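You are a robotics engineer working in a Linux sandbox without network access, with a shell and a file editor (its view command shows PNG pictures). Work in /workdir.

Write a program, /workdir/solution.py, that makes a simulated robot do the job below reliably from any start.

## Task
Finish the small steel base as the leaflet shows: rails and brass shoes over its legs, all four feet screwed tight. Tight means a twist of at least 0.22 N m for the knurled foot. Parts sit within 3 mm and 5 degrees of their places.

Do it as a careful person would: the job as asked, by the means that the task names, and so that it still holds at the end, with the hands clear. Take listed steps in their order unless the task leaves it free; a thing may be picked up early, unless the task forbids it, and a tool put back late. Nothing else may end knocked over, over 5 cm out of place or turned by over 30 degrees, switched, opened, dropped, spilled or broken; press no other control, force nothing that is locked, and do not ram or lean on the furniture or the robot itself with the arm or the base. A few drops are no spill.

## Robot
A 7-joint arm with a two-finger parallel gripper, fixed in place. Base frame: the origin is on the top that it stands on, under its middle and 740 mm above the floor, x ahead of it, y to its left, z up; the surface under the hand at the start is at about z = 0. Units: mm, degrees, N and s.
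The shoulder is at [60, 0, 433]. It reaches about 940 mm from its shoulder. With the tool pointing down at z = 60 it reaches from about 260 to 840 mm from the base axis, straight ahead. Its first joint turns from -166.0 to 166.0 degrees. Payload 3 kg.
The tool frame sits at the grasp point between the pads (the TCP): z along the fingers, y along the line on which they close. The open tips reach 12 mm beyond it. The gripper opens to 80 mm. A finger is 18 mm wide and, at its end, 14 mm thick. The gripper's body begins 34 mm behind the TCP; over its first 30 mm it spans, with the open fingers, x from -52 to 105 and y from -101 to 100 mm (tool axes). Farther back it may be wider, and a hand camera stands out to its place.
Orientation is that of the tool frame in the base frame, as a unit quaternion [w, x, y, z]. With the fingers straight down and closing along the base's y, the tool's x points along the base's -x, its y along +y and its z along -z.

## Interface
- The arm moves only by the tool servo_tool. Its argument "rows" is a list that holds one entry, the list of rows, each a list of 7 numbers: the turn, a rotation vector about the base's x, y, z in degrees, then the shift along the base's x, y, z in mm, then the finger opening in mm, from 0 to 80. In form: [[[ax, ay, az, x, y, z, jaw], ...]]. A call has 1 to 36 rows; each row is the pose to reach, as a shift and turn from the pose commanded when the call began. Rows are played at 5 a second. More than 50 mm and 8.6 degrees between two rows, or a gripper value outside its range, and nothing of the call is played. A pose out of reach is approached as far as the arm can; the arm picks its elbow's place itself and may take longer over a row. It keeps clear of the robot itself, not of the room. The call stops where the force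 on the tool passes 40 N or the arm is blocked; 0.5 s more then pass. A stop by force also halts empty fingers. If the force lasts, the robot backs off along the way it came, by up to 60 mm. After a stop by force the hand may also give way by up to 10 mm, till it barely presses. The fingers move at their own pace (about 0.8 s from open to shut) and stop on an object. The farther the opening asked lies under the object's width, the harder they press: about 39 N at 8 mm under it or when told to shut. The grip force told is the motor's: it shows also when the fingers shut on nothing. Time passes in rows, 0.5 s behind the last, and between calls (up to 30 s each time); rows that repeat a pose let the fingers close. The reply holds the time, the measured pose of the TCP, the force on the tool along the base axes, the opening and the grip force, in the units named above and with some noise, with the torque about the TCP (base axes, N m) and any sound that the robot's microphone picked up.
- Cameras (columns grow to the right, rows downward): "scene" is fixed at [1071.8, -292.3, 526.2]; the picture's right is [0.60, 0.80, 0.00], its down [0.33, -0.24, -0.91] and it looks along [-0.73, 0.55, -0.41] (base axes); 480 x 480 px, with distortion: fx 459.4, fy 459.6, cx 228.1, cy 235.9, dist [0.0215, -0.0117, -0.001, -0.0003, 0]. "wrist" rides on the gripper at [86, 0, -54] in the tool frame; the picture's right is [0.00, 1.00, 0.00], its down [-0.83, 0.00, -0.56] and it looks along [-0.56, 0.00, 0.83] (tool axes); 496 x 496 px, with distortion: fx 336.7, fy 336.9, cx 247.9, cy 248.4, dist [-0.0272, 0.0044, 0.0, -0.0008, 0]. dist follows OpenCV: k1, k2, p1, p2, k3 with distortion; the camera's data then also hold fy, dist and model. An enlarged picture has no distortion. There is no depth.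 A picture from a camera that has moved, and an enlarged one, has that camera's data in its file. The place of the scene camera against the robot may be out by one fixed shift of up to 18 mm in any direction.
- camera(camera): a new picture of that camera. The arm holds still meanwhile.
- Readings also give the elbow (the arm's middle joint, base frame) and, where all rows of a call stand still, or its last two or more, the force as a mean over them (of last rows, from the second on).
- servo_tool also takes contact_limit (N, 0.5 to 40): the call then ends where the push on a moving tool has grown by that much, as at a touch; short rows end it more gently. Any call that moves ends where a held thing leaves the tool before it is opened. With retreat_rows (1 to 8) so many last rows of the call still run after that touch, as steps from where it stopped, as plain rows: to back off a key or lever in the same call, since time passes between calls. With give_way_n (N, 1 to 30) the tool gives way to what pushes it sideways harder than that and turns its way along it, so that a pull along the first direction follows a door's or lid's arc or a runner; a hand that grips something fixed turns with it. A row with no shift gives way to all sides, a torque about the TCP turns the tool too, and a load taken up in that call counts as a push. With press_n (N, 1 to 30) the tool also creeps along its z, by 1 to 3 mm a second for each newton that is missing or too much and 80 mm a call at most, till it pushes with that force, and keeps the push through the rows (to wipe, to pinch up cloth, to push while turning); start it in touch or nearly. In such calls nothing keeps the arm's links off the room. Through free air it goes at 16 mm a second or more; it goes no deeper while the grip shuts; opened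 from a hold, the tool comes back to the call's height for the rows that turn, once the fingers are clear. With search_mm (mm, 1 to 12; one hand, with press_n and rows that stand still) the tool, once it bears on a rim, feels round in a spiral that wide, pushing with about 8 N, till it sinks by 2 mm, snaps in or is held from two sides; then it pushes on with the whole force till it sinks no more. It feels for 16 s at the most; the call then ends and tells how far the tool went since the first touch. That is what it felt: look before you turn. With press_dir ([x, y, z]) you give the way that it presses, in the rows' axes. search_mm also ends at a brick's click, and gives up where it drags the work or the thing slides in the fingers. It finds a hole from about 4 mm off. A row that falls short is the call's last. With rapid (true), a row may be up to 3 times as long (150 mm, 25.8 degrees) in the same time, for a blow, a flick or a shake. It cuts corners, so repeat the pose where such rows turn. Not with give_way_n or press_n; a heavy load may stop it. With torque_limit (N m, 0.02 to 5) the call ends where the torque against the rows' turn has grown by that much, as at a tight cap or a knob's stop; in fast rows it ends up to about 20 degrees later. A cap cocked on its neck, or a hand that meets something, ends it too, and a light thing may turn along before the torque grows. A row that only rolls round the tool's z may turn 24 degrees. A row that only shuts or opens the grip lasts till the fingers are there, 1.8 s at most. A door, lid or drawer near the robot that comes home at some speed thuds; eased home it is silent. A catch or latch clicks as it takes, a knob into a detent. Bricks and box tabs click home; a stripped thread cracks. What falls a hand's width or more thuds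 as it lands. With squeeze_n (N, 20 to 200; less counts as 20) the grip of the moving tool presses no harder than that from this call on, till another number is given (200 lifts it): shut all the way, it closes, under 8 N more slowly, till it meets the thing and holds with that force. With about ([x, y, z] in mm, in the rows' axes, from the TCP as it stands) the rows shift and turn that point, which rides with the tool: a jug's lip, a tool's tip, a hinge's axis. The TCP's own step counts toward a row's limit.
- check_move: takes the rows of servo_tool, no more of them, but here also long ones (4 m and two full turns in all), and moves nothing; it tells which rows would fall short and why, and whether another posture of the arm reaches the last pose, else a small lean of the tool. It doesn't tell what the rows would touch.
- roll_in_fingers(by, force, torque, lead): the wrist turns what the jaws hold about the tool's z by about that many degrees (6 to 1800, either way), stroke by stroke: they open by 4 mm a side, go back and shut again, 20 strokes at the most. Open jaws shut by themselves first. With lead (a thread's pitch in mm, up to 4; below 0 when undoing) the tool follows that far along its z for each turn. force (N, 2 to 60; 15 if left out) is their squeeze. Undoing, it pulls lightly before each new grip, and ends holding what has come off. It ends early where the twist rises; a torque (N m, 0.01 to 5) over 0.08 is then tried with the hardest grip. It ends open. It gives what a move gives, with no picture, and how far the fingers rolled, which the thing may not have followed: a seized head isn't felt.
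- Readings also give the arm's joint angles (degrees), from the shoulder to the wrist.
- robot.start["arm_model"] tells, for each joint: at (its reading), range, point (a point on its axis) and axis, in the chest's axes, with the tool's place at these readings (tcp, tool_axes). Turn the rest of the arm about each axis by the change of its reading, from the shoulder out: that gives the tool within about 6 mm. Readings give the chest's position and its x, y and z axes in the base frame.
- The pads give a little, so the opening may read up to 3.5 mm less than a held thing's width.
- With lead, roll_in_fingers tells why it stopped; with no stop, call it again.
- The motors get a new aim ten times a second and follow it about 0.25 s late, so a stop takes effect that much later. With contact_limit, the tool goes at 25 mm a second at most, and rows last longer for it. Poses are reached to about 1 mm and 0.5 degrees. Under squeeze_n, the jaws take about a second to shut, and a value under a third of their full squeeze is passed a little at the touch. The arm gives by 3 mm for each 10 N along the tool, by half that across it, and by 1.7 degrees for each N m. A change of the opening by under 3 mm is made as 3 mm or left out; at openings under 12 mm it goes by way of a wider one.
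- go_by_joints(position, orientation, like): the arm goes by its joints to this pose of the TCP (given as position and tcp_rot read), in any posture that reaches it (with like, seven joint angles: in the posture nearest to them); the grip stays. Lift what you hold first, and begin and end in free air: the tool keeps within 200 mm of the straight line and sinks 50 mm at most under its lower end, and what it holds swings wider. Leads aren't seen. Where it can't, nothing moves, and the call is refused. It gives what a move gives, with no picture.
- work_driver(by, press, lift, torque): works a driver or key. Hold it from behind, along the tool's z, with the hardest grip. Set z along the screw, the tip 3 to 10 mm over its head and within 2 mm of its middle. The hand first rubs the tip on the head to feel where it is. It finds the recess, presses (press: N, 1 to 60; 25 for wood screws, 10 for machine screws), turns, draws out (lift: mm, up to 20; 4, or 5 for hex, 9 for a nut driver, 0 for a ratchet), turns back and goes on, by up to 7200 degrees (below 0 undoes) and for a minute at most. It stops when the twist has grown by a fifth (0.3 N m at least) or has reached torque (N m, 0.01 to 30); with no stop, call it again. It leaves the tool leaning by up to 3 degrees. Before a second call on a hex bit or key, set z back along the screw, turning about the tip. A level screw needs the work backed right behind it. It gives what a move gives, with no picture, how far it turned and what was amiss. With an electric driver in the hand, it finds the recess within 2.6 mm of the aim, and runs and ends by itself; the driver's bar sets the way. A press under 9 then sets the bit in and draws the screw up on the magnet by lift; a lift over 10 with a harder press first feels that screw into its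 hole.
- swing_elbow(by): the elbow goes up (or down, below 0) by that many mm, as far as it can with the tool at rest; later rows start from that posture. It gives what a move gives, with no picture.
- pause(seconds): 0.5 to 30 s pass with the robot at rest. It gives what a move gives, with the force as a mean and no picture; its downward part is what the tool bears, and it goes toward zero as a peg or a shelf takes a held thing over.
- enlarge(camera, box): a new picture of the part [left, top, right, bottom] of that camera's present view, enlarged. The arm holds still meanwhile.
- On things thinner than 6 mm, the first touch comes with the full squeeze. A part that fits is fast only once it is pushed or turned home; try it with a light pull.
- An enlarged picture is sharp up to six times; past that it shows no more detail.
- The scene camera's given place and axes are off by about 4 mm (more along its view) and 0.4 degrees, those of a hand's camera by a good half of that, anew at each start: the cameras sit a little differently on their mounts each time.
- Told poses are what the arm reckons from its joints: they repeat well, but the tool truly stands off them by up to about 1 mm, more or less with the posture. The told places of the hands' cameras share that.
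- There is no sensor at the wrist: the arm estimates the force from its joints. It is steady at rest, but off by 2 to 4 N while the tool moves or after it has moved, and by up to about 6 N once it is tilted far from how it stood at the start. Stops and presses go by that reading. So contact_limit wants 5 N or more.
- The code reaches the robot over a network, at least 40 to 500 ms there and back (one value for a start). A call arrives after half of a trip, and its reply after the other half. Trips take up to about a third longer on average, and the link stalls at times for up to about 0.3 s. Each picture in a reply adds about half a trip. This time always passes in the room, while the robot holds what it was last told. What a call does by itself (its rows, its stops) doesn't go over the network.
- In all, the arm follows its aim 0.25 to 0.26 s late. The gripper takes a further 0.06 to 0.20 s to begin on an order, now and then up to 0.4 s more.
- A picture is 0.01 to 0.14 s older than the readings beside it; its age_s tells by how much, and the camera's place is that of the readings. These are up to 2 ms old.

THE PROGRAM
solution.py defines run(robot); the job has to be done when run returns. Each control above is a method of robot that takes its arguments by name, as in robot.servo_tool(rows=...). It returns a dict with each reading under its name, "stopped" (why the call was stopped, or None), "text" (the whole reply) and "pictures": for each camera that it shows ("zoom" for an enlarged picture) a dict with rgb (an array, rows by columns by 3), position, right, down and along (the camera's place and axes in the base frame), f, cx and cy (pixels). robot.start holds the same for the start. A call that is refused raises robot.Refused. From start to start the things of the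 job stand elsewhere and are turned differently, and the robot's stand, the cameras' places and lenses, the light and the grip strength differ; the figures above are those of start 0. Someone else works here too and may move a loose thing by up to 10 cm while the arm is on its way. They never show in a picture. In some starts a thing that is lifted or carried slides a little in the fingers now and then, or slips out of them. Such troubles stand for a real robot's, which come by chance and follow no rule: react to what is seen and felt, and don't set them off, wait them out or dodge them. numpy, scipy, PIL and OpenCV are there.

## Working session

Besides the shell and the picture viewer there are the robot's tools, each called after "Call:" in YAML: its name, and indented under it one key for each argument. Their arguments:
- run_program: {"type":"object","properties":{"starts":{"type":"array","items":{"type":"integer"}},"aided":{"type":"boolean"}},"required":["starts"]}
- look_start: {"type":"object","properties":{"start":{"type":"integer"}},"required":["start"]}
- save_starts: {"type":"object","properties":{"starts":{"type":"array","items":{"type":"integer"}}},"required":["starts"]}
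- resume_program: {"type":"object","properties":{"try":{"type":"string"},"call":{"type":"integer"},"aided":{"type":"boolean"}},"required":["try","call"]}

Start 0 reads:
t: 0.0
position: [464.3, 206.2, 369.1]
tcp_rot: [-0.001, 0.0, 1.0, -0.001]
wrist_force: [0.0, 0.0, 0.0]
moment: [0.0, 0.0, 0.0]
opening: 80.0
finger_force: 0.1
joint angles: [23.8, -11.4, 3.2, 141.2, 0.8, 50.2, 26.4]
elbow: [75.1, 12.0, 759.0]
chest position: [0.0, 0.1, 432.9]
chest axes: [[1.0, -0.0004, 0.0], [0.0004, 1.0, 0.0], [0.0, 0.0, 1.0]]
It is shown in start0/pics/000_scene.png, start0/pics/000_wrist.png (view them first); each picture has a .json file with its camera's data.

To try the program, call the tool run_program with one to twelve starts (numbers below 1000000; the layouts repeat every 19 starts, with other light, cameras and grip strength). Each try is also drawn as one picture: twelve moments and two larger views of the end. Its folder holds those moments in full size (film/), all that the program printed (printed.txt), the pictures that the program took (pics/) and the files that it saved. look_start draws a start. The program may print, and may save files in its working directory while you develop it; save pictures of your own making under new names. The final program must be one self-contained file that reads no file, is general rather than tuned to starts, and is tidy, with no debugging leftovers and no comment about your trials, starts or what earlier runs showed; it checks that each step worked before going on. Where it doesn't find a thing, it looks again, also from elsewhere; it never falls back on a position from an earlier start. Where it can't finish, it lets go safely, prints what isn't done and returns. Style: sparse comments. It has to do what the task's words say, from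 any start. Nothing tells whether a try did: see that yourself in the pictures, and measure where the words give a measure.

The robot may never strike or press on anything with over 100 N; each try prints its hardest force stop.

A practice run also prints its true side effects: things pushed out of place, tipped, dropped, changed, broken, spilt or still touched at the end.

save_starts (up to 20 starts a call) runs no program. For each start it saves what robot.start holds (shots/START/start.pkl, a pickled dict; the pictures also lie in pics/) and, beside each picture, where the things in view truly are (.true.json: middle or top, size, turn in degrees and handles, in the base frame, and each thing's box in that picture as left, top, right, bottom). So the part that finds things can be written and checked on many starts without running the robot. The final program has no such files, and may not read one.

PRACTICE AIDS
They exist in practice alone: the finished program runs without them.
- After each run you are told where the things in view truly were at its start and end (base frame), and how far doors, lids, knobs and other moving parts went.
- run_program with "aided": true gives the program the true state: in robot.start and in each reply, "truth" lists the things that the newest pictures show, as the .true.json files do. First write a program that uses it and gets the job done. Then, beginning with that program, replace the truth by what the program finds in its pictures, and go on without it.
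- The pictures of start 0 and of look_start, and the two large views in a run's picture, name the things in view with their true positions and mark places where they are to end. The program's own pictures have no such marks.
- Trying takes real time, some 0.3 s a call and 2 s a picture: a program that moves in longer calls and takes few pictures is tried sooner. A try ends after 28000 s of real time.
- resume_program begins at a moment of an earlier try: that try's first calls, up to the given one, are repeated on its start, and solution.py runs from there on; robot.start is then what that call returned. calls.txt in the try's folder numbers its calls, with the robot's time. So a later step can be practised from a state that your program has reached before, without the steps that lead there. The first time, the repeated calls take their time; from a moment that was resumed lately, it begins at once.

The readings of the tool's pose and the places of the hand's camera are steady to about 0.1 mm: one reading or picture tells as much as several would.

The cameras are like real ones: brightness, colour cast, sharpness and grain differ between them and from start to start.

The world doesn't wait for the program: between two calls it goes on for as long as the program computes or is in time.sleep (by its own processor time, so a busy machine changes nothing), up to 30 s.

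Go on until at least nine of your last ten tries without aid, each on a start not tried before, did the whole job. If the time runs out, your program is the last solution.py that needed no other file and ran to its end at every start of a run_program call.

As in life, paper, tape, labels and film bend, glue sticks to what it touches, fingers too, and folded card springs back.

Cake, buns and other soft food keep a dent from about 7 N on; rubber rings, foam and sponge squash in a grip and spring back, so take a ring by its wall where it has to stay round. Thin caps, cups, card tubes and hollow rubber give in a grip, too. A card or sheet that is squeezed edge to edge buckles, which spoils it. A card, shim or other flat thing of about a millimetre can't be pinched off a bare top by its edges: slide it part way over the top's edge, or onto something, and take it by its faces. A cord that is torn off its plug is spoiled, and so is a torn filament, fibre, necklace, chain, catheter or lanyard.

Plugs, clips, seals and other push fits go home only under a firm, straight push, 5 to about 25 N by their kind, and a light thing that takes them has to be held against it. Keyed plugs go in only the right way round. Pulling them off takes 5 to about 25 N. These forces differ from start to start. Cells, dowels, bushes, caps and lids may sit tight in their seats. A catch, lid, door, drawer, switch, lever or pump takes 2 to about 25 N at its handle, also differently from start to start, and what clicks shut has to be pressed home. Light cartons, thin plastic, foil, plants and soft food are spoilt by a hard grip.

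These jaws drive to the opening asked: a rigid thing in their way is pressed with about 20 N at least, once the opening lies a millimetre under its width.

```bash
cd /workdir; ls -laR . | head -50; cat start0/pics/*.json; nproc; free -g; python3 -V
```

```text
.:
total 16
drwxr-xr-x  4 agent agent 4096 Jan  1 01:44 .
drwxr-xr-x 22 root  root  4096 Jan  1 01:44 ..
drwxr-xr-x  2 agent agent 4096 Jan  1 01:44 pics
drwxr-xr-x  3 agent agent 4096 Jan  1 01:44 start0

./pics:
total 8
drwxr-xr-x 2 agent agent 4096 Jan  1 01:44 .
drwxr-xr-x 4 agent agent 4096 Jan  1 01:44 ..

./start0:
total 12
drwxr-xr-x 3 agent agent 4096 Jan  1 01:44 .
drwxr-xr-x 4 agent agent 4096 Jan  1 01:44 ..
drwxr-xr-x 2 agent agent 4096 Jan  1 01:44 pics

./start0/pics:
total 648
drwxr-xr-x 2 agent agent   4096 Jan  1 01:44 .
drwxr-xr-x 3 agent agent   4096 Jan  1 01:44 ..
-rw-r--r-- 1 agent agent    274 Jan  1  1970 000_scene.json
-rw-r--r-- 1 agent agent 338036 Jan  1  1970 000_scene.png
-rw-r--r-- 1 agent agent    267 Jan  1  1970 000_wrist.json
-rw-r--r-- 1 agent agent 304453 Jan  1  1970 000_wrist.png
{"position": [1071.8, -292.3, 526.2], "right": [0.5991, 0.8006, 0.0], "down": [0.3274, -0.245, -0.9126], "along": [-0.7306, 0.5467, -0.4089], "f": 459.4, "cx": 228.1, "cy": 235.9, "fy": 459.6, "dist": [0.0215, -0.0117, -0.001, -0.0003, 0], "model": "radial", "age_s": 0.085}{"position": [378.8, 207.2, 423.1], "right": [0.0002, 1.0, -0.0021], "down": [0.8284, 0.001, 0.5601], "along": [0.5601, -0.0018, -0.8284], "f": 336.7, "cx": 247.9, "cy": 248.4, "fy": 336.9, "dist": [-0.0272, 0.0044, 0.0, -0.0008, 0], "model": "radial", "age_s": 0.03}2
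               total        used        free      shared  buff/cache   available
Mem:               3           0           3           0           0           3
Swap:              0           0           0
Python 3.13.15
```

View /workdir/start0/pics/000_scene.png

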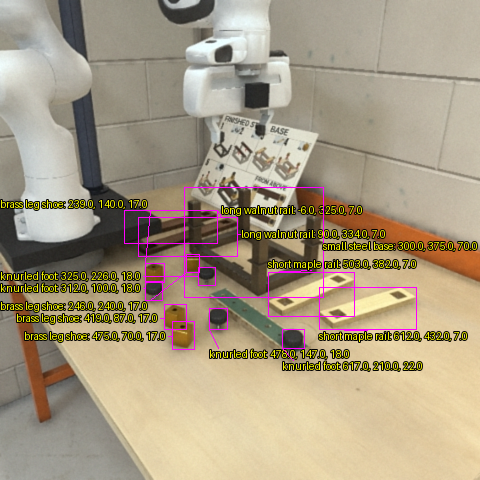

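View /workdir/start0/pics/000_wrist.png

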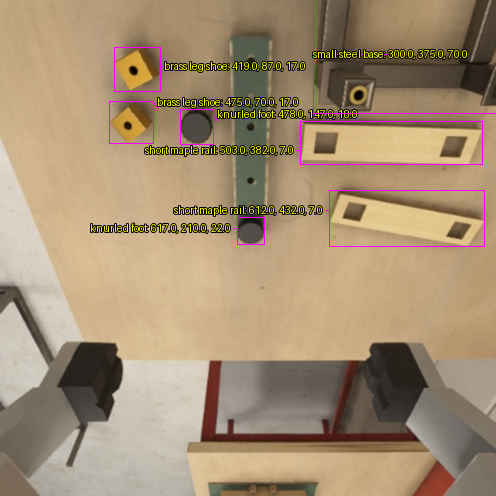

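Call:
save_starts:
  starts: [0,1,2,3,4,5,6,7,8,9,10,11,12,13,14,15,16,17,18]

```text
shots/0: start.pkl, pics/000_scene.true.json, pics/000_wrist.true.json
shots/1: start.pkl, pics/000_scene.true.json, pics/000_wrist.true.json
shots/2: start.pkl, pics/000_scene.true.json, pics/000_wrist.true.json
shots/3: start.pkl, pics/000_scene.true.json, pics/000_wrist.true.json
shots/4: start.pkl, pics/000_scene.true.json, pics/000_wrist.true.json
shots/5: start.pkl, pics/000_scene.true.json, pics/000_wrist.true.json
shots/6: start.pkl, pics/000_scene.true.json, pics/000_wrist.true.json
shots/7: start.pkl, pics/000_scene.true.json, pics/000_wrist.true.json
shots/8: start.pkl, pics/000_scene.true.json, pics/000_wrist.true.json
shots/9: start.pkl, pics/000_scene.true.json, pics/000_wrist.true.json
shots/10: start.pkl, pics/000_scene.true.json, pics/000_wrist.true.json
shots/11: start.pkl, pics/000_scene.true.json, pics/000_wrist.true.json
shots/12: start.pkl, pics/000_scene.true.json, pics/000_wrist.true.json
shots/13: start.pkl, pics/000_scene.true.json, pics/000_wrist.true.json
shots/14: start.pkl, pics/000_scene.true.json, pics/000_wrist.true.json
shots/15: start.pkl, pics/000_scene.true.json, pics/000_wrist.true.json
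shots/16: start.pkl, pics/000_scene.true.json, pics/000_wrist.true.json
shots/17: start.pkl, pics/000_scene.true.json, pics/000_wrist.true.json
shots/18: start.pkl, pics/000_scene.true.json, pics/000_wrist.true.json
```

Call:
look_start:
  start: 1

```text
t: 0.0
position: [366.9, 337.3, 278.6]
tcp_rot: [0.0, 0.001, 1.0, 0.0]
wrist_force: [0.0, 0.0, 0.0]
moment: [0.0, 0.0, 0.0]
opening: 80.0
finger_force: 0.1
joint angles: [47.3, -0.8, 0.4, 145.3, 0.0, 35.5, 47.8]
elbow: [112.2, 57.9, 749.9]
chest position: [0.2, 0.0, 433.2]
chest axes: [[1.0, 0.0, 0.0], [0.0, 1.0, 0.0], [0.0, 0.0, 1.0]]
pictures: runs/002_start1/pics/000_scene.png, runs/002_start1/pics/000_wrist.png
```

```bash
cd /workdir; ls shots/0 shots/0/pics; cat shots/0/pics/000_scene.true.json; echo; cat shots/0/pics/000_wrist.true.json; python3 -c "
import pickle
d=pickle.load(open('shots/0/start.pkl','rb'))
for k,v in d.items():
    if k=='pictures':
        for c,p in v.items(): print(c,{a:(b.shape if a=='rgb' else b) for a,b in p.items()})
    else: print(k,repr(v))
"; pip list 2>/dev/null
```

```text
shots/0:
pics
start.pkl

shots/0/pics:
000_scene.json
000_scene.png
000_scene.true.json
000_wrist.json
000_wrist.png
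000_wrist.true.json
{"time_s": 0.0, "things": [{"name": "long walnut rail", "centre": [90.0, 334.0, 7.0], "size": [306.0, 44.0, 14.0], "yaw": 93.0, "tilt": 0, "foot_top_z": [0.0, 14.0], "box": [138, 217, 237, 256]}, {"name": "long walnut rail", "centre": [-6.0, 325.0, 7.0], "size": [306.0, 44.0, 14.0], "yaw": 90.0, "tilt": 0, "foot_top_z": [0.0, 14.0], "box": [124, 210, 217, 243]}, {"name": "short maple rail", "centre": [503.0, 382.0, 7.0], "size": [216.0, 44.0, 14.0], "yaw": 89.0, "tilt": 0, "foot_top_z": [0.0, 14.0], "box": [268, 272, 354, 316]}, {"name": "short maple rail", "centre": [612.0, 432.0, 7.0], "size": [216.0, 44.0, 14.0], "yaw": 79.0, "tilt": 0, "foot_top_z": [0.0, 14.0], "box": [319, 287, 416, 329]}, {"name": "brass leg shoe", "centre": [419.0, 87.0, 17.0], "size": [30.0, 30.0, 34.0], "yaw": -156.0, "tilt": 0, "foot_top_z": [0.0, 35.0], "box": [164, 304, 186, 329]}, {"name": "brass leg shoe", "centre": [246.0, 240.0, 17.0], "size": [30.0, 30.0, 34.0], "yaw": -121.0, "tilt": 0, "foot_top_z": [0.0, 35.0], "box": [186, 254, 199, 272]}, {"name": "brass leg shoe", "centre": [475.0, 70.0, 17.0], "size": [30.0, 30.0, 34.0], "yaw": -56.0, "tilt": 0, "foot_top_z": [0.0, 35.0], "box": [172, 321, 194, 349]}, {"name": "brass leg shoe", "centre": [239.0, 140.0, 17.0], "size": [30.0, 30.0, 34.0], "yaw": -160.0, "tilt": 0, "foot_top_z": [0.0, 35.0], "box": [145, 263, 164, 282]}, {"name": "knurled foot", "centre": [325.0, 226.0, 18.0], "size": [36.0, 36.0, 35.0], "yaw": 120.0, "tilt": 0, "foot_top_z": [0.0, 35.0], "box": [198, 267, 215, 285]}, {"name": "knurled foot", "centre": [478.0, 147.0, 18.0], "size": [36.0, 36.0, 35.0], "yaw": -86.0, "tilt": 0, "foot_top_z": [0.0, 35.0], "box": [209, 308, 227, 329]}, {"name": "knurled foot", "centre": [312.0, 100.0, 18.0], "size":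 [36.0, 36.0, 35.0], "yaw": 7.0, "tilt": 0, "foot_top_z": [0.0, 35.0], "box": [145, 281, 162, 300]}, {"name": "knurled foot", "centre": [617.0, 210.0, 22.0], "size": [36.0, 36.0, 35.0], "yaw": 0.0, "tilt": 0, "foot_top_z": [4.0, 39.0], "box": [282, 329, 304, 348]}, {"name": "small steel base", "centre": [300.0, 375.0, 70.0], "size": [288.0, 198.0, 140.0], "yaw": 0.0, "tilt": 0, "foot_top_z": [0.0, 140.0], "box": [184, 187, 323, 297]}]}
{"time_s": 0.0, "things": [{"name": "long walnut rail", "centre": [90.0, 334.0, 7.0], "size": [306.0, 44.0, 14.0], "yaw": 93.0, "tilt": 0, "foot_top_z": [0.0, 14.0]}, {"name": "long walnut rail", "centre": [-6.0, 325.0, 7.0], "size": [306.0, 44.0, 14.0], "yaw": 90.0, "tilt": 0, "foot_top_z": [0.0, 14.0]}, {"name": "short maple rail", "centre": [503.0, 382.0, 7.0], "size": [216.0, 44.0, 14.0], "yaw": 89.0, "tilt": 0, "foot_top_z": [0.0, 14.0], "box": [300, 121, 482, 164]}, {"name": "short maple rail", "centre": [612.0, 432.0, 7.0], "size": [216.0, 44.0, 14.0], "yaw": 79.0, "tilt": 0, "foot_top_z": [0.0, 14.0], "box": [329, 190, 484, 246]}, {"name": "brass leg shoe", "centre": [419.0, 87.0, 17.0], "size": [30.0, 30.0, 34.0], "yaw": -156.0, "tilt": 0, "foot_top_z": [0.0, 35.0], "box": [114, 47, 160, 91]}, {"name": "brass leg shoe", "centre": [246.0, 240.0, 17.0], "size": [30.0, 30.0, 34.0], "yaw": -121.0, "tilt": 0, "foot_top_z": [0.0, 35.0]}, {"name": "brass leg shoe", "centre": [475.0, 70.0, 17.0], "size": [30.0, 30.0, 34.0], "yaw": -56.0, "tilt": 0, "foot_top_z": [0.0, 35.0], "box": [109, 101, 153, 143]}, {"name": "brass leg shoe", "centre": [239.0, 140.0, 17.0], "size": [30.0, 30.0, 34.0], "yaw": -160.0, "tilt": 0, "foot_top_z": [0.0, 35.0]}, {"name": "knurled foot", "centre": [325.0, 226.0, 18.0], "size": [36.0, 36.0, 35.0], "yaw": 120.0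, "tilt": 0, "foot_top_z": [0.0, 35.0]}, {"name": "knurled foot", "centre": [478.0, 147.0, 18.0], "size": [36.0, 36.0, 35.0], "yaw": -86.0, "tilt": 0, "foot_top_z": [0.0, 35.0], "box": [180, 109, 213, 144]}, {"name": "knurled foot", "centre": [312.0, 100.0, 18.0], "size": [36.0, 36.0, 35.0], "yaw": 7.0, "tilt": 0, "foot_top_z": [0.0, 35.0]}, {"name": "knurled foot", "centre": [617.0, 210.0, 22.0], "size": [36.0, 36.0, 35.0], "yaw": 0.0, "tilt": 0, "foot_top_z": [4.0, 39.0], "box": [237, 217, 264, 244]}, {"name": "small steel base", "centre": [300.0, 375.0, 70.0], "size": [288.0, 198.0, 140.0], "yaw": 0.0, "tilt": 0, "foot_top_z": [0.0, 140.0], "box": [313, -4, 499, 113]}]}stopped None
text 't: 0.0\nposition: [464.3, 206.2, 369.1]\ntcp_rot: [-0.001, 0.0, 1.0, -0.001]\nwrist_force: [0.0, 0.0, 0.0]\nmoment: [0.0, 0.0, 0.0]\nopening: 80.0\nfinger_force: 0.1\njoint angles: [23.8, -11.4, 3.2, 141.2, 0.8, 50.2, 26.4]\nelbow: [75.1, 12.0, 759.0]\nchest position: [0.0, 0.1, 432.9]\nchest axes: [[1.0, -0.0004, 0.0], [0.0004, 1.0, 0.0], [0.0, 0.0, 1.0]]'
t 0.0
position [464.3, 206.2, 369.1]
tcp_rot [-0.001, 0.0, 1.0, -0.001]
wrist_force [0.0, 0.0, 0.0]
moment [0.0, 0.0, 0.0]
opening 80.0
finger_force 0.1
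joint angles [23.8, -11.4, 3.2, 141.2, 0.8, 50.2, 26.4]
elbow [75.1, 12.0, 759.0]
chest position [0.0, 0.1, 432.9]
chest axes [[1.0, -0.0004, 0.0], [0.0004, 1.0, 0.0], [0.0, 0.0, 1.0]]
scene {'position': array([1071.8, -292.3,  526.2]), 'right': array([0.5991, 0.8006, 0.    ]), 'down': array([ 0.3274, -0.245 , -0.9126]), 'along': array([-0.7306,  0.5467, -0.4089]), 'f': 459.4, 'cx': 228.1, 'cy': 235.9, 'fy': 459.6, 'dist': array([ 0.0215, -0.0117, -0.001 , -0.0003,  0.    ]), 'model': 'radial', 'age_s': 0.085, 'rgb': (480, 480, 3)}
wrist {'position': array([378.8, 207.2, 423.1]), 'right': array([ 2.0e-04,  1.0e+00, -2.1e-03]), 'down': array([0.8284, 0.001 , 0.5601]), 'along': array([ 0.5601, -0.0018, -0.8284]), 'f': 336.7, 'cx': 247.9, 'cy': 248.4, 'fy': 336.9, 'dist': array([-0.0272,  0.0044,  0.    , -0.0008,  0.    ]), 'model': 'radial', 'age_s': 0.03, 'rgb': (496, 496, 3)}
arm_model {'at': [23.79, -11.37, 3.22, 141.22, 0.79, 50.23, 26.41], 'range': [[-164.0, 164.0], [-99.0, 99.0], [-164.0, 164.0], [6.0, 174.0], [-164.0, 164.0], [-33.0, 179.0], [-209.0, 119.0]], 'point': [[60.0, 0.0, 0.0], [60.0, 0.0, 0.0], [3.0, -25.1, 309.8], [75.0, 11.7, 326.1], [385.8, 167.4, 143.2], [385.8, 167.4, 143.2], [464.5, 206.5, 36.1]], 'axis': [[0.0, 0.0, 1.0], [-0.4034, 0.915, 0.0], [-0.1803, -0.0795, 0.9804], [-0.4531, 0.8914, -0.0111], [0.6874, 0.3415, -0.641], [-0.4453, 0.8954, -0.0005], [-0.0013, -0.0012, -1.0]], 'slides': [False, False, False, False, False, False, False], 'tcp': [464.3, 206.3, -63.9], 'tool_axes': [[-1.0, -0.0004, 0.0013], [-0.0005, 1.0, -0.0012], [-0.0013, -0.0012, -1.0]]}
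```

View /workdir/runs/002_start1/pics/000_scene.png

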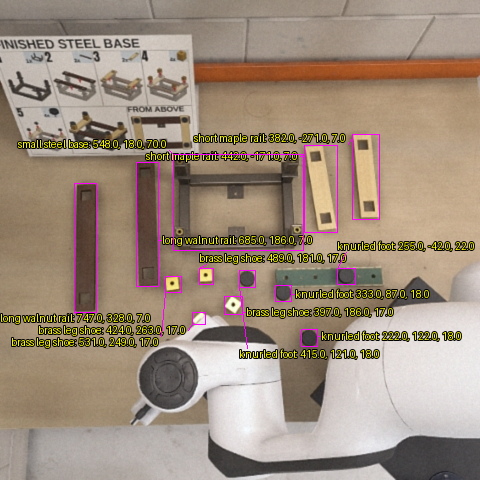

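View /workdir/runs/002_start1/pics/000_wrist.png

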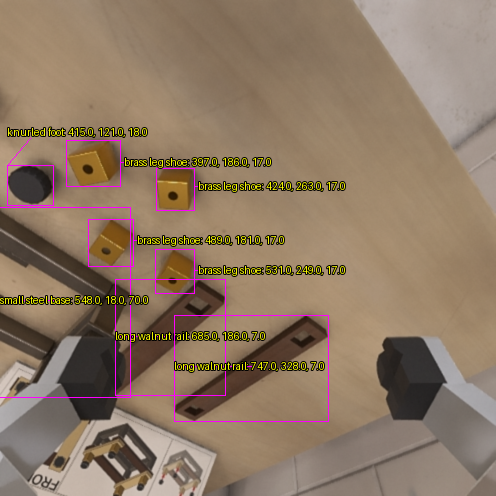

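```bash
cd /workdir; mkdir -p dev; cat > dev/mont.py <<'E'
import pickle, cv2, numpy as np, json
for cam in ['scene','wrist']:
    ims=[]
    for s in range(19):
        d=pickle.load(open(f'shots/{s}/start.pkl','rb'))
        im=cv2.resize(d['pictures'][cam]['rgb'][:,:,::-1].copy(),(480,480))
        cv2.putText(im,str(s),(5,25),0,0.9,(0,0,255),2)
        ims.append(im)
    ims.append(ims[0]*0)
    for k in range(0,20,12):
        sub=ims[k:k+12]
        cv2.imwrite(f'dev/m_{cam}{k}.png',np.vstack([np.hstack(sub[i:i+4]) for i in range(0,len(sub),4)]))
for s in range(19):
    d=pickle.load(open(f'shots/{s}/start.pkl','rb'))
    print('---',s,d['position'],d['tcp_rot'],d['joint angles'],d['chest position'],d['pictures']['scene']['position'],d['pictures']['scene']['f'],d['pictures']['scene']['rgb'].shape,d['pictures']['wrist']['f'],d['pictures']['wrist']['rgb'].shape)
    t=json.load(open(f'shots/{s}/pics/000_scene.true.json'))
    for th in t['things']:
        print('   ',th['name'],th['centre'],th['size'],th['yaw'],th['tilt'],{k:v for k,v in th.items() if k not in('name','centre','size','yaw','tilt','box','foot_top_z')})
E
python3 dev/mont.py
```

```text
--- 0 [464.3, 206.2, 369.1] [-0.001, 0.0, 1.0, -0.001] [23.8, -11.4, 3.2, 141.2, 0.8, 50.2, 26.4] [0.0, 0.1, 432.9] [1071.8 -292.3  526.2] 459.4 (480, 480, 3) 336.7 (496, 496, 3)
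    long walnut rail [90.0, 334.0, 7.0] [306.0, 44.0, 14.0] 93.0 0 {}
    long walnut rail [-6.0, 325.0, 7.0] [306.0, 44.0, 14.0] 90.0 0 {}
    short maple rail [503.0, 382.0, 7.0] [216.0, 44.0, 14.0] 89.0 0 {}
    short maple rail [612.0, 432.0, 7.0] [216.0, 44.0, 14.0] 79.0 0 {}
    brass leg shoe [419.0, 87.0, 17.0] [30.0, 30.0, 34.0] -156.0 0 {}
    brass leg shoe [246.0, 240.0, 17.0] [30.0, 30.0, 34.0] -121.0 0 {}
    brass leg shoe [475.0, 70.0, 17.0] [30.0, 30.0, 34.0] -56.0 0 {}
    brass leg shoe [239.0, 140.0, 17.0] [30.0, 30.0, 34.0] -160.0 0 {}
    knurled foot [325.0, 226.0, 18.0] [36.0, 36.0, 35.0] 120.0 0 {}
    knurled foot [478.0, 147.0, 18.0] [36.0, 36.0, 35.0] -86.0 0 {}
    knurled foot [312.0, 100.0, 18.0] [36.0, 36.0, 35.0] 7.0 0 {}
    knurled foot [617.0, 210.0, 22.0] [36.0, 36.0, 35.0] 0.0 0 {}
    small steel base [300.0, 375.0, 70.0] [288.0, 198.0, 140.0] 0.0 0 {}
--- 1 [366.9, 337.3, 278.6] [0.0, 0.001, 1.0, 0.0] [47.3, -0.8, 0.4, 145.3, 0.0, 35.5, 47.8] [0.2, 0.0, 433.2] [ 352.5  277.7 1140.9] 481.5 (480, 480, 3) 336.7 (496, 496, 3)
    long walnut rail [685.0, 186.0, 7.0] [306.0, 44.0, 14.0] -42.0 0 {}
    long walnut rail [747.0, 328.0, 7.0] [306.0, 44.0, 14.0] -43.0 0 {}
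    short maple rail [442.0, -171.0, 7.0] [216.0, 44.0, 14.0] -40.0 0 {}
    short maple rail [382.0, -271.0, 7.0] [216.0, 44.0, 14.0] -44.0 0 {}
    brass leg shoe [489.0, 181.0, 17.0] [30.0, 30.0, 34.0] 47.0 0 {}
    brass leg shoe [424.0, 263.0, 17.0] [30.0, 30.0, 34.0] -4.0 0 {}
    brass leg shoe [531.0, 249.0, 17.0] [30.0, 30.0, 34.0] 142.0 0 {}
    brass leg shoe [397.0, 186.0, 17.0] [30.0, 30.0, 34.0] 100.0 0 {}
    knurled foot [333.0, 87.0, 18.0] [36.0, 36.0, 35.0] -21.0 0 {}
    knurled foot [415.0, 121.0, 18.0] [36.0, 36.0, 35.0] -37.0 0 {}
    knurled foot [255.0, -42.0, 22.0] [36.0, 36.0, 35.0] -135.0 0 {}
    knurled foot [222.0, 122.0, 18.0] [36.0, 36.0, 35.0] -96.0 0 {}
    small steel base [548.0, 18.0, 70.0] [288.0, 198.0, 140.0] -135.0 0 {}
--- 2 [323.4, 362.6, 312.4] [-0.001, -0.001, 1.0, 0.0] [50.7, -6.4, 3.3, 145.5, 0.6, 40.9, 53.4] [-0.1, 0.0, 433.0] [1646.6 -598.8  717.6] 667.4 (480, 480, 3) 336.7 (496, 496, 3)
    long walnut rail [84.0, 333.0, 7.0] [306.0, 44.0, 14.0] 94.0 0 {}
    long walnut rail [-30.0, 320.0, 7.0] [306.0, 44.0, 14.0] -104.0 0 {}
    short maple rail [502.0, 473.0, 7.0] [216.0, 44.0, 14.0] 101.0 0 {}
    short maple rail [608.0, 429.0, 7.0] [216.0, 44.0, 14.0] 92.0 0 {}
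    brass leg shoe [259.0, 42.0, 17.0] [30.0, 30.0, 34.0] -12.0 0 {}
    brass leg shoe [287.0, 151.0, 17.0] [30.0, 30.0, 34.0] 101.0 0 {}
    brass leg shoe [308.0, 220.0, 17.0] [30.0, 30.0, 34.0] 90.0 0 {}
    brass leg shoe [547.0, 271.0, 17.0] [30.0, 30.0, 34.0] 100.0 0 {}
    knurled foot [212.0, 160.0, 18.0] [36.0, 36.0, 35.0] 92.0 0 {}
    knurled foot [586.0, 127.0, 18.0] [36.0, 36.0, 35.0] 37.0 0 {}
    knurled foot [549.0, 210.0, 22.0] [36.0, 36.0, 35.0] 0.0 0 {}
    knurled foot [617.0, 210.0, 22.0] [36.0, 36.0, 35.0] 0.0 0 {}
    small steel base [300.0, 375.0, 70.0] [288.0, 198.0, 140.0] 0.0 0 {}
--- 3 [526.4, -29.1, 315.4] [0.0, 0.0, 1.0, 0.0] [30.5, -4.5, -34.1, 141.9, -3.8, 41.9, -0.8] [0.2, 0.1, 433.0] [1527.9 -240.   552.8] 667.4 (480, 480, 3) 336.7 (496, 496, 3)
    long walnut rail [101.0, 327.0, 7.0] [306.0, 44.0, 14.0] 87.0 0 {}
    long walnut rail [-2.0, 328.0, 7.0] [306.0, 44.0, 14.0] 84.0 0 {}
    short maple rail [501.0, 393.0, 7.0] [216.0, 44.0, 14.0] 89.0 0 {}
    short maple rail [617.0, 365.0, 7.0] [216.0, 44.0, 14.0] 77.0 0 {}
    brass leg shoe [459.0, 106.0, 17.0] [30.0, 30.0, 34.0] 179.0 0 {}
    brass leg shoe [249.0, 158.0, 17.0] [30.0, 30.0, 34.0] 41.0 0 {}
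    brass leg shoe [397.0, 124.0, 17.0] [30.0, 30.0, 34.0] 122.0 0 {}
    brass leg shoe [336.0, 178.0, 17.0] [30.0, 30.0, 34.0] 89.0 0 {}
    knurled foot [179.0, 225.0, 18.0] [36.0, 36.0, 35.0] 43.0 0 {}
    knurled foot [717.0, 205.0, 18.0] [36.0, 36.0, 35.0] 51.0 0 {}
    knurled foot [603.0, 183.0, 21.0] [36.0, 36.0, 35.0] 177.0 5 {}
    knurled foot [547.0, 109.0, 18.0] [36.0, 36.0, 35.0] -65.0 0 {}
--- 4 [526.2, 99.5, 285.5] [0.0, 0.0, 1.0, 0.0] [11.8, 1.3, 0.3, 141.2, 0.0, 37.5, 12.0] [-0.1, 0.2, 432.9] [-205.1  634.7  582.5] 431.2 (480, 480, 3) 336.7 (496, 496, 3)
    long walnut rail [694.0, 106.0, 7.0] [306.0, 44.0, 14.0] -92.0 0 {}
    long walnut rail [763.0, 105.0, 7.0] [306.0, 44.0, 14.0] -90.0 0 {}
    short maple rail [312.0, -43.0, 7.0] [216.0, 44.0, 14.0] -90.0 0 {}
    short maple rail [242.0, -107.0, 7.0] [216.0, 44.0, 14.0] -93.0 0 {}
    brass leg shoe [567.0, 165.0, 17.0] [30.0, 30.0, 34.0] -125.0 0 {}
    brass leg shoe [450.0, 289.0, 17.0] [30.0, 30.0, 34.0] -65.0 0 {}
    brass leg shoe [576.0, 300.0, 17.0] [30.0, 30.0, 34.0] 107.0 0 {}
    brass leg shoe [508.0, 173.0, 17.0] [30.0, 30.0, 34.0] -153.0 0 {}
    knurled foot [299.0, 295.0, 18.0] [36.0, 36.0, 35.0] 95.0 0 {}
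    knurled foot [573.0, 244.0, 18.0] [36.0, 36.0, 35.0] -83.0 0 {}
    knurled foot [391.0, 312.0, 18.0] [36.0, 36.0, 35.0] 7.0 0 {}
    knurled foot [231.0, 264.0, 18.0] [36.0, 36.0, 35.0] -137.0 0 {}
    small steel base [500.0, 25.0, 70.0] [288.0, 198.0, 140.0] 180.0 0 {}
--- 5 [450.2, -180.2, 301.6] [-0.001, 0.0, 1.0, 0.0] [-22.2, -8.0, -2.7, 149.4, -0.6, 38.6, -24.4] [0.0, 0.0, 432.8] [-915.9  774.6  688.2] 667.4 (480, 480, 3) 336.7 (496, 496, 3)
    long walnut rail [712.0, -109.0, 7.0] [306.0, 44.0, 14.0] -85.0 0 {}
    long walnut rail [833.0, 17.0, 7.0] [306.0, 44.0, 14.0] 94.0 0 {}
    short maple rail [289.0, -285.0, 7.0] [216.0, 44.0, 14.0] 84.0 0 {}
    short maple rail [201.0, -266.0, 7.0] [216.0, 44.0, 14.0] -86.0 0 {}
    brass leg shoe [516.0, 56.0, 17.0] [30.0, 30.0, 34.0] 116.0 0 {}
    brass leg shoe [583.0, 25.0, 17.0] [30.0, 30.0, 34.0] -96.0 0 {}
    brass leg shoe [635.0, 27.0, 17.0] [30.0, 30.0, 34.0] 65.0 0 {}
    brass leg shoe [507.0, -32.0, 17.0] [30.0, 30.0, 34.0] -33.0 0 {}
    knurled foot [612.0, -38.0, 18.0] [36.0, 36.0, 35.0] -85.0 0 {}
    knurled foot [427.0, 119.0, 18.0] [36.0, 36.0, 35.0] -69.0 0 {}
    knurled foot [342.0, 121.0, 18.0] [36.0, 36.0, 35.0] 122.0 0 {}
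    small steel base [500.0, -175.0, 70.0] [288.0, 198.0, 140.0] 180.0 0 {}
--- 6 [469.8, -55.7, 363.7] [0.0, 0.0, 1.0, 0.0] [-5.6, -18.0, -2.1, 148.8, -0.9, 49.2, -7.1] [-0.0, 0.2, 432.9] [ 475.7  383.8 1147.9] 420.6 (480, 480, 3) 336.7 (496, 496, 3)
    long walnut rail [721.0, 275.0, 7.0] [306.0, 44.0, 14.0] -45.0 0 {}
    long walnut rail [800.0, 362.0, 7.0] [306.0, 44.0, 14.0] 135.0 0 {}
    short maple rail [487.0, -80.0, 7.0] [216.0, 44.0, 14.0] -45.0 0 {}
    short maple rail [389.0, -139.0, 7.0] [216.0, 44.0, 14.0] -42.0 0 {}
    brass leg shoe [465.0, 362.0, 17.0] [30.0, 30.0, 34.0] 33.0 0 {}
    brass leg shoe [592.0, 317.0, 17.0] [30.0, 30.0, 34.0] -73.0 0 {}
    brass leg shoe [448.0, 259.0, 17.0] [30.0, 30.0, 34.0] 146.0 0 {}
    brass leg shoe [241.0, 171.0, 17.0] [30.0, 30.0, 34.0] -71.0 0 {}
    knurled foot [557.0, 221.0, 18.0] [36.0, 36.0, 35.0] 152.0 0 {}
    knurled foot [464.0, 183.0, 18.0] [36.0, 36.0, 35.0] -8.0 0 {}
    knurled foot [221.0, 2.0, 18.0] [36.0, 36.0, 35.0] 155.0 0 {}
    knurled foot [303.0, 96.0, 18.0] [36.0, 36.0, 35.0] -52.0 0 {}
    small steel base [619.0, 88.0, 70.0] [288.0, 198.0, 140.0] -135.0 0 {}
--- 7 [336.2, 349.6, 272.8] [-0.001, 0.0, 1.0, 0.0] [50.8, -1.6, 0.9, 147.4, 0.1, 34.2, 51.6] [0.0, 0.0, 433.0] [ 351.4  701.7 1404.2] 556.0 (480, 480, 3) 336.7 (496, 496, 3)
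    long walnut rail [676.0, 324.0, 7.0] [306.0, 44.0, 14.0] -51.0 0 {}
    long walnut rail [722.0, 499.0, 7.0] [306.0, 44.0, 14.0] 133.0 0 {}
    short maple rail [468.0, -58.0, 7.0] [216.0, 44.0, 14.0] -41.0 0 {}
    short maple rail [319.0, -65.0, 7.0] [216.0, 44.0, 14.0] -57.0 0 {}
    brass leg shoe [490.0, 298.0, 17.0] [30.0, 30.0, 34.0] 124.0 0 {}
    brass leg shoe [443.0, 250.0, 17.0] [30.0, 30.0, 34.0] 155.0 0 {}
    brass leg shoe [407.0, 296.0, 17.0] [30.0, 30.0, 34.0] -86.0 0 {}
    brass leg shoe [277.0, 212.0, 17.0] [30.0, 30.0, 34.0] -136.0 0 {}
    knurled foot [439.0, 369.0, 18.0] [36.0, 36.0, 35.0] 30.0 0 {}
    knurled foot [334.0, 370.0, 18.0] [36.0, 36.0, 35.0] -18.0 0 {}
    small steel base [548.0, 159.0, 70.0] [288.0, 198.0, 140.0] -135.0 0 {}
--- 8 [431.3, -230.3, 340.0] [0.0, 0.0, 1.0, -0.001] [-31.2, -11.5, -0.5, 146.2, -0.2, 45.2, -31.6] [0.0, -0.1, 433.1] [ 276.1  561.7 1086. ] 462.8 (480, 480, 3) 336.7 (496, 496, 3)
    long walnut rail [619.0, 317.0, 7.0] [306.0, 44.0, 14.0] -45.0 0 {}
    long walnut rail [741.0, 341.0, 7.0] [306.0, 44.0, 14.0] -50.0 0 {}
    short maple rail [407.0, -63.0, 7.0] [216.0, 44.0, 14.0] -40.0 0 {}
    short maple rail [342.0, -149.0, 7.0] [216.0, 44.0, 14.0] -30.0 0 {}
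    brass leg shoe [492.0, 330.0, 17.0] [30.0, 30.0, 34.0] -74.0 0 {}
    brass leg shoe [500.0, 249.0, 17.0] [30.0, 30.0, 34.0] -161.0 0 {}
    brass leg shoe [459.0, 212.0, 17.0] [30.0, 30.0, 34.0] -128.0 0 {}
    brass leg shoe [553.0, 286.0, 17.0] [30.0, 30.0, 34.0] -12.0 0 {}
    knurled foot [414.0, 168.0, 18.0] [36.0, 36.0, 35.0] -116.0 0 {}
    knurled foot [405.0, 261.0, 18.0] [36.0, 36.0, 35.0] -179.0 0 {}
    knurled foot [273.0, 86.0, 21.0] [36.0, 36.0, 35.0] -68.0 6 {}
    knurled foot [292.0, 197.0, 18.0] [36.0, 36.0, 35.0] -59.0 0 {}
--- 9 [521.9, -130.0, 278.1] [0.0, 0.0, 1.0, 0.0] [-14.4, 2.7, -1.2, 140.8, 0.1, 36.5, -15.7] [-0.0, 0.2, 433.1] [1149.5 -259.6  581.2] 443.0 (480, 480, 3) 336.7 (496, 496, 3)
    long walnut rail [195.0, 350.0, 7.0] [306.0, 44.0, 14.0] 89.0 0 {}
    long walnut rail [79.0, 331.0, 7.0] [306.0, 44.0, 14.0] 97.0 0 {}
    short maple rail [622.0, 445.0, 7.0] [216.0, 44.0, 14.0] 90.0 0 {}
    short maple rail [731.0, 373.0, 7.0] [216.0, 44.0, 14.0] 103.0 0 {}
    brass leg shoe [318.0, 111.0, 17.0] [30.0, 30.0, 34.0] -18.0 0 {}
    brass leg shoe [392.0, 226.0, 17.0] [30.0, 30.0, 34.0] -126.0 0 {}
    brass leg shoe [481.0, 69.0, 17.0] [30.0, 30.0, 34.0] 6.0 0 {}
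    brass leg shoe [315.0, 217.0, 17.0] [30.0, 30.0, 34.0] 79.0 0 {}
    knurled foot [692.0, 89.0, 18.0] [36.0, 36.0, 35.0] -157.0 0 {}
    knurled foot [582.0, 133.0, 18.0] [36.0, 36.0, 35.0] 96.0 0 {}
    knurled foot [415.0, 163.0, 18.0] [36.0, 36.0, 35.0] 90.0 0 {}
    knurled foot [717.0, 210.0, 22.0] [36.0, 36.0, 35.0] 0.0 0 {}
--- 10 [475.3, 264.2, 294.1] [0.0, 0.0, 1.0, 0.0] [32.2, 2.5, 0.2, 138.0, 0.0, 39.5, 32.5] [-0.1, -0.2, 433.0] [ 299.5  637.4 1494.7] 642.2 (480, 480, 3) 336.7 (496, 496, 3)
    long walnut rail [635.0, 356.0, 7.0] [306.0, 44.0, 14.0] 140.0 0 {}
    long walnut rail [739.0, 430.0, 7.0] [306.0, 44.0, 14.0] -34.0 0 {}
    short maple rail [370.0, -78.0, 7.0] [216.0, 44.0, 14.0] -49.0 0 {}
    brass leg shoe [446.0, 303.0, 17.0] [30.0, 30.0, 34.0] -140.0 0 {}
    brass leg shoe [395.0, 355.0, 17.0] [30.0, 30.0, 34.0] 23.0 0 {}
    brass leg shoe [336.0, 392.0, 17.0] [30.0, 30.0, 34.0] 161.0 0 {}
    brass leg shoe [202.0, 143.0, 17.0] [30.0, 30.0, 34.0] -63.0 0 {}
    knurled foot [266.0, 167.0, 18.0] [36.0, 36.0, 35.0] -79.0 0 {}
    knurled foot [469.0, 386.0, 18.0] [36.0, 36.0, 35.0] -34.0 0 {}
    knurled foot [255.0, 100.0, 22.0] [36.0, 36.0, 35.0] -135.0 0 {}
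    knurled foot [418.0, 232.0, 18.0] [36.0, 36.0, 35.0] 0.0 0 {}
    small steel base [548.0, 159.0, 70.0] [288.0, 198.0, 140.0] -135.0 0 {}
--- 11 [144.5, 407.2, 345.2] [0.0, 0.001, 1.0, 0.001] [76.6, -15.6, 1.8, 149.6, 0.7, 46.0, 77.9] [0.1, 0.1, 432.9] [1117.8 -336.3  554.5] 504.7 (480, 480, 3) 336.7 (496, 496, 3)
    long walnut rail [182.0, 271.0, 7.0] [306.0, 44.0, 14.0] 86.0 0 {}
    long walnut rail [40.0, 341.0, 7.0] [306.0, 44.0, 14.0] -70.0 0 {}
    short maple rail [602.0, 377.0, 7.0] [216.0, 44.0, 14.0] -96.0 0 {}
    short maple rail [721.0, 413.0, 7.0] [216.0, 44.0, 14.0] 77.0 0 {}
    brass leg shoe [433.0, 234.0, 17.0] [30.0, 30.0, 34.0] 6.0 0 {}
    brass leg shoe [367.0, 209.0, 17.0] [30.0, 30.0, 34.0] -159.0 0 {}
    brass leg shoe [682.0, 100.0, 17.0] [30.0, 30.0, 34.0] 160.0 0 {}
    brass leg shoe [487.0, 93.0, 17.0] [30.0, 30.0, 34.0] 20.0 0 {}
    knurled foot [447.0, 167.0, 18.0] [36.0, 36.0, 35.0] 72.0 0 {}
    knurled foot [581.0, 210.0, 22.0] [36.0, 36.0, 35.0] 0.0 0 {}
    knurled foot [552.0, 79.0, 18.0] [36.0, 36.0, 35.0] -5.0 0 {}
    knurled foot [717.0, 210.0, 22.0] [36.0, 36.0, 35.0] 0.0 0 {}
    leaflet [115.0, 624.0, 133.0] [420.0, 193.0, 265.0] -1.0 0 {}
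    small steel base [400.0, 375.0, 70.0] [288.0, 198.0, 140.0] 0.0 0 {}
--- 12 [475.3, 296.3, 283.2] [0.0, 0.0, 1.0, 0.0] [35.4, 6.4, 0.2, 134.8, -0.1, 38.7, 35.6] [-0.1, 0.0, 432.9] [  47.2  574.4 1406.3] 667.4 (480, 480, 3) 336.7 (496, 496, 3)
    long walnut rail [625.0, 368.0, 7.0] [306.0, 44.0, 14.0] -43.0 0 {}
    long walnut rail [713.0, 448.0, 7.0] [306.0, 44.0, 14.0] 115.0 0 {}
    short maple rail [456.0, -43.0, 7.0] [216.0, 44.0, 14.0] -52.0 0 {}
    short maple rail [354.0, -90.0, 7.0] [216.0, 44.0, 14.0] -57.0 0 {}
    brass leg shoe [486.0, 302.0, 17.0] [30.0, 30.0, 34.0] 95.0 0 {}
    brass leg shoe [293.0, 297.0, 17.0] [30.0, 30.0, 34.0] 16.0 0 {}
    brass leg shoe [261.0, 208.0, 17.0] [30.0, 30.0, 34.0] 174.0 0 {}
    brass leg shoe [217.0, 257.0, 17.0] [30.0, 30.0, 34.0] -145.0 0 {}
    knurled foot [182.0, 174.0, 18.0] [36.0, 36.0, 35.0] 106.0 0 {}
    knurled foot [513.0, 371.0, 18.0] [36.0, 36.0, 35.0] -17.0 0 {}
    knurled foot [255.0, 100.0, 22.0] [36.0, 36.0, 35.0] -135.0 0 {}
    knurled foot [414.0, 322.0, 18.0] [36.0, 36.0, 35.0] 26.0 0 {}
    small steel base [548.0, 159.0, 70.0] [288.0, 198.0, 140.0] -135.0 0 {}
--- 13 [480.9, -64.4, 350.1] [0.0, 0.0, 1.0, 0.0] [-1.6, -14.5, -7.2, 147.6, -2.5, 46.9, -6.8] [0.0, 0.1, 433.0] [-208.5  629.1  376. ] 657.7 (480, 480, 3) 336.7 (496, 496, 3)
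    long walnut rail [725.0, -145.0, 7.0] [306.0, 44.0, 14.0] -74.0 0 {}
    long walnut rail [872.0, -36.0, 7.0] [306.0, 44.0, 14.0] 102.0 0 {}
    short maple rail [290.0, -262.0, 7.0] [216.0, 44.0, 14.0] -87.0 0 {}
    brass leg shoe [385.0, 75.0, 17.0] [30.0, 30.0, 34.0] -114.0 0 {}
    brass leg shoe [621.0, 39.0, 17.0] [30.0, 30.0, 34.0] -117.0 0 {}
    brass leg shoe [533.0, 39.0, 17.0] [30.0, 30.0, 34.0] 100.0 0 {}
    brass leg shoe [472.0, -15.0, 17.0] [30.0, 30.0, 34.0] 41.0 0 {}
    knurled foot [470.0, 60.0, 18.0] [36.0, 36.0, 35.0] 32.0 0 {}
    knurled foot [350.0, 142.0, 18.0] [36.0, 36.0, 35.0] -11.0 0 {}
    knurled foot [302.0, -61.0, 18.0] [36.0, 36.0, 35.0] 180.0 96 {}
    small steel base [500.0, -175.0, 70.0] [288.0, 198.0, 140.0] 180.0 0 {}
--- 14 [470.1, 31.5, 300.1] [0.0, 0.001, 1.0, 0.0] [2.4, -10.8, 2.1, 152.8, 0.6, 38.0, 4.0] [-0.1, 0.2, 433.0] [ 319.8  674.3 1076.8] 456.0 (480, 480, 3) 336.7 (496, 496, 3)
    long walnut rail [671.0, 343.0, 7.0] [306.0, 44.0, 14.0] -46.0 0 {}
    long walnut rail [708.0, 449.0, 7.0] [306.0, 44.0, 14.0] -48.0 0 {}
    short maple rail [429.0, -23.0, 7.0] [216.0, 44.0, 14.0] -46.0 0 {}
    short maple rail [367.0, -68.0, 7.0] [216.0, 44.0, 14.0] -46.0 0 {}
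    brass leg shoe [471.0, 310.0, 17.0] [30.0, 30.0, 34.0] -83.0 0 {}
    brass leg shoe [253.0, 246.0, 17.0] [30.0, 30.0, 34.0] 157.0 0 {}
    brass leg shoe [421.0, 255.0, 17.0] [30.0, 30.0, 34.0] -43.0 0 {}
    brass leg shoe [165.0, 119.0, 17.0] [30.0, 30.0, 34.0] -27.0 0 {}
    knurled foot [325.0, 284.0, 18.0] [36.0, 36.0, 35.0] 131.0 0 {}
    knurled foot [423.0, 377.0, 18.0] [36.0, 36.0, 35.0] -85.0 0 {}
    knurled foot [210.0, 182.0, 18.0] [36.0, 36.0, 35.0] -84.0 0 {}
    knurled foot [352.0, 196.0, 22.0] [36.0, 36.0, 35.0] 174.0 0 {}
    small steel base [548.0, 159.0, 70.0] [288.0, 198.0, 140.0] -135.0 0 {}
--- 15 [191.3, 372.8, 270.8] [0.0, 0.0, 1.0, 0.0] [68.7, -9.0, 2.0, 156.6, 0.6, 32.4, 70.2] [-0.1, -0.1, 432.8] [1493.5 -265.6  659.8] 613.8 (480, 480, 3) 336.7 (496, 496, 3)
    long walnut rail [212.0, 350.0, 7.0] [306.0, 44.0, 14.0] 91.0 0 {}
    long walnut rail [32.0, 290.0, 7.0] [306.0, 44.0, 14.0] -42.0 0 {}
    short maple rail [615.0, 379.0, 7.0] [216.0, 44.0, 14.0] 93.0 0 {}
    short maple rail [715.0, 369.0, 7.0] [216.0, 44.0, 14.0] 102.0 0 {}
    brass leg shoe [453.0, 200.0, 17.0] [30.0, 30.0, 34.0] 9.0 0 {}
    brass leg shoe [322.0, 208.0, 17.0] [30.0, 30.0, 34.0] 74.0 0 {}
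    brass leg shoe [346.0, 96.0, 17.0] [30.0, 30.0, 34.0] -173.0 0 {}
    brass leg shoe [268.0, 97.0, 17.0] [30.0, 30.0, 34.0] -74.0 0 {}
    knurled foot [513.0, 210.0, 22.0] [36.0, 36.0, 35.0] 0.0 0 {}
    knurled foot [392.0, 207.0, 18.0] [36.0, 36.0, 35.0] -59.0 0 {}
    knurled foot [632.0, 38.0, 18.0] [36.0, 36.0, 35.0] -115.0 0 {}
    knurled foot [496.0, 41.0, 18.0] [36.0, 36.0, 35.0] -53.0 0 {}
    small steel base [400.0, 375.0, 70.0] [288.0, 198.0, 140.0] 0.0 0 {}
    leaflet [121.0, 624.0, 133.0] [420.0, 193.0, 265.0] 1.0 0 {}
--- 16 [278.7, -383.3, 367.2] [0.0, 0.0, 1.0, 0.0] [-60.0, -13.4, -0.3, 143.7, -0.1, 49.8, -60.2] [-0.1, 0.1, 432.9] [162.  565.8 406.5] 611.7 (480, 480, 3) 336.7 (496, 496, 3)
    long walnut rail [477.0, -531.0, 7.0] [306.0, 44.0, 14.0] -137.0 0 {}
    long walnut rail [638.0, -582.0, 7.0] [306.0, 44.0, 14.0] 11.0 0 {}
    short maple rail [75.0, -352.0, 7.0] [216.0, 44.0, 14.0] -139.0 0 {}
    brass leg shoe [460.0, -343.0, 17.0] [30.0, 30.0, 34.0] -92.0 0 {}
    brass leg shoe [530.0, -330.0, 17.0] [30.0, 30.0, 34.0] 142.0 0 {}
    brass leg shoe [449.0, -227.0, 17.0] [30.0, 30.0, 34.0] -130.0 0 {}
    brass leg shoe [411.0, -294.0, 17.0] [30.0, 30.0, 34.0] -25.0 0 {}
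    knurled foot [242.0, 7.0, 18.0] [36.0, 36.0, 35.0] -100.0 0 {}
    knurled foot [310.0, -110.0, 18.0] [36.0, 36.0, 35.0] 143.0 96 {}
    knurled foot [352.0, -95.0, 18.0] [36.0, 36.0, 35.0] 133.0 0 {}
    knurled foot [330.0, -10.0, 18.0] [36.0, 36.0, 35.0] -146.0 0 {}
    small steel base [301.0, -406.0, 70.0] [288.0, 198.0, 140.0] 135.0 0 {}
--- 17 [460.3, -154.0, 364.0] [0.001, 0.0, 1.0, 0.0] [9.3, -17.6, -30.2, 145.9, -11.4, 49.9, -12.3] [-0.1, -0.0, 432.9] [ 207.4  417.4 1124.1] 501.0 (480, 480, 3) 336.7 (496, 496, 3)
    long walnut rail [746.0, 251.0, 7.0] [306.0, 44.0, 14.0] -46.0 0 {}
    long walnut rail [819.0, 345.0, 7.0] [306.0, 44.0, 14.0] -42.0 0 {}
    short maple rail [472.0, -55.0, 7.0] [216.0, 44.0, 14.0] -48.0 0 {}
    short maple rail [344.0, -104.0, 7.0] [216.0, 44.0, 14.0] -14.0 0 {}
    brass leg shoe [551.0, 277.0, 17.0] [30.0, 30.0, 34.0] 28.0 0 {}
    brass leg shoe [363.0, 217.0, 17.0] [30.0, 30.0, 34.0] 127.0 0 {}
    brass leg shoe [338.0, 174.0, 17.0] [30.0, 30.0, 34.0] -134.0 0 {}
    brass leg shoe [512.0, 186.0, 17.0] [30.0, 30.0, 34.0] -87.0 0 {}
    knurled foot [265.0, 192.0, 18.0] [36.0, 36.0, 35.0] -64.0 0 {}
    knurled foot [419.0, 256.0, 18.0] [36.0, 36.0, 35.0] 131.0 0 {}
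    knurled foot [327.0, 103.0, 18.0] [36.0, 36.0, 35.0] -129.0 96 {}
    knurled foot [220.0, 84.0, 18.0] [36.0, 36.0, 35.0] -155.0 0 {}
    small steel base [619.0, 88.0, 70.0] [288.0, 198.0, 140.0] -135.0 0 {}
--- 18 [401.6, 316.7, 358.2] [0.0, 0.0, 1.0, 0.0] [39.8, -8.4, 3.0, 139.9, 0.6, 48.5, 42.4] [-0.1, 0.0, 432.9] [ 431.5  497.4 1184.2] 470.0 (480, 480, 3) 336.7 (496, 496, 3)
    long walnut rail [691.0, 328.0, 7.0] [306.0, 44.0, 14.0] -43.0 0 {}
    long walnut rail [718.0, 479.0, 7.0] [306.0, 44.0, 14.0] -55.0 0 {}
    short maple rail [407.0, 21.0, 7.0] [216.0, 44.0, 14.0] -37.0 0 {}
    short maple rail [391.0, -99.0, 7.0] [216.0, 44.0, 14.0] -57.0 0 {}
    brass leg shoe [507.0, 333.0, 17.0] [30.0, 30.0, 34.0] 172.0 0 {}
    brass leg shoe [306.0, 356.0, 17.0] [30.0, 30.0, 34.0] -110.0 0 {}
    brass leg shoe [421.0, 264.0, 17.0] [30.0, 30.0, 34.0] 6.0 0 {}
    knurled foot [454.0, 463.0, 18.0] [36.0, 36.0, 35.0] -97.0 0 {}
    knurled foot [296.0, 271.0, 18.0] [36.0, 36.0, 35.0] 68.0 0 {}
    knurled foot [372.0, 327.0, 18.0] [36.0, 36.0, 35.0] 154.0 0 {}
    small steel base [548.0, 159.0, 70.0] [288.0, 198.0, 140.0] -135.0 0 {}
```

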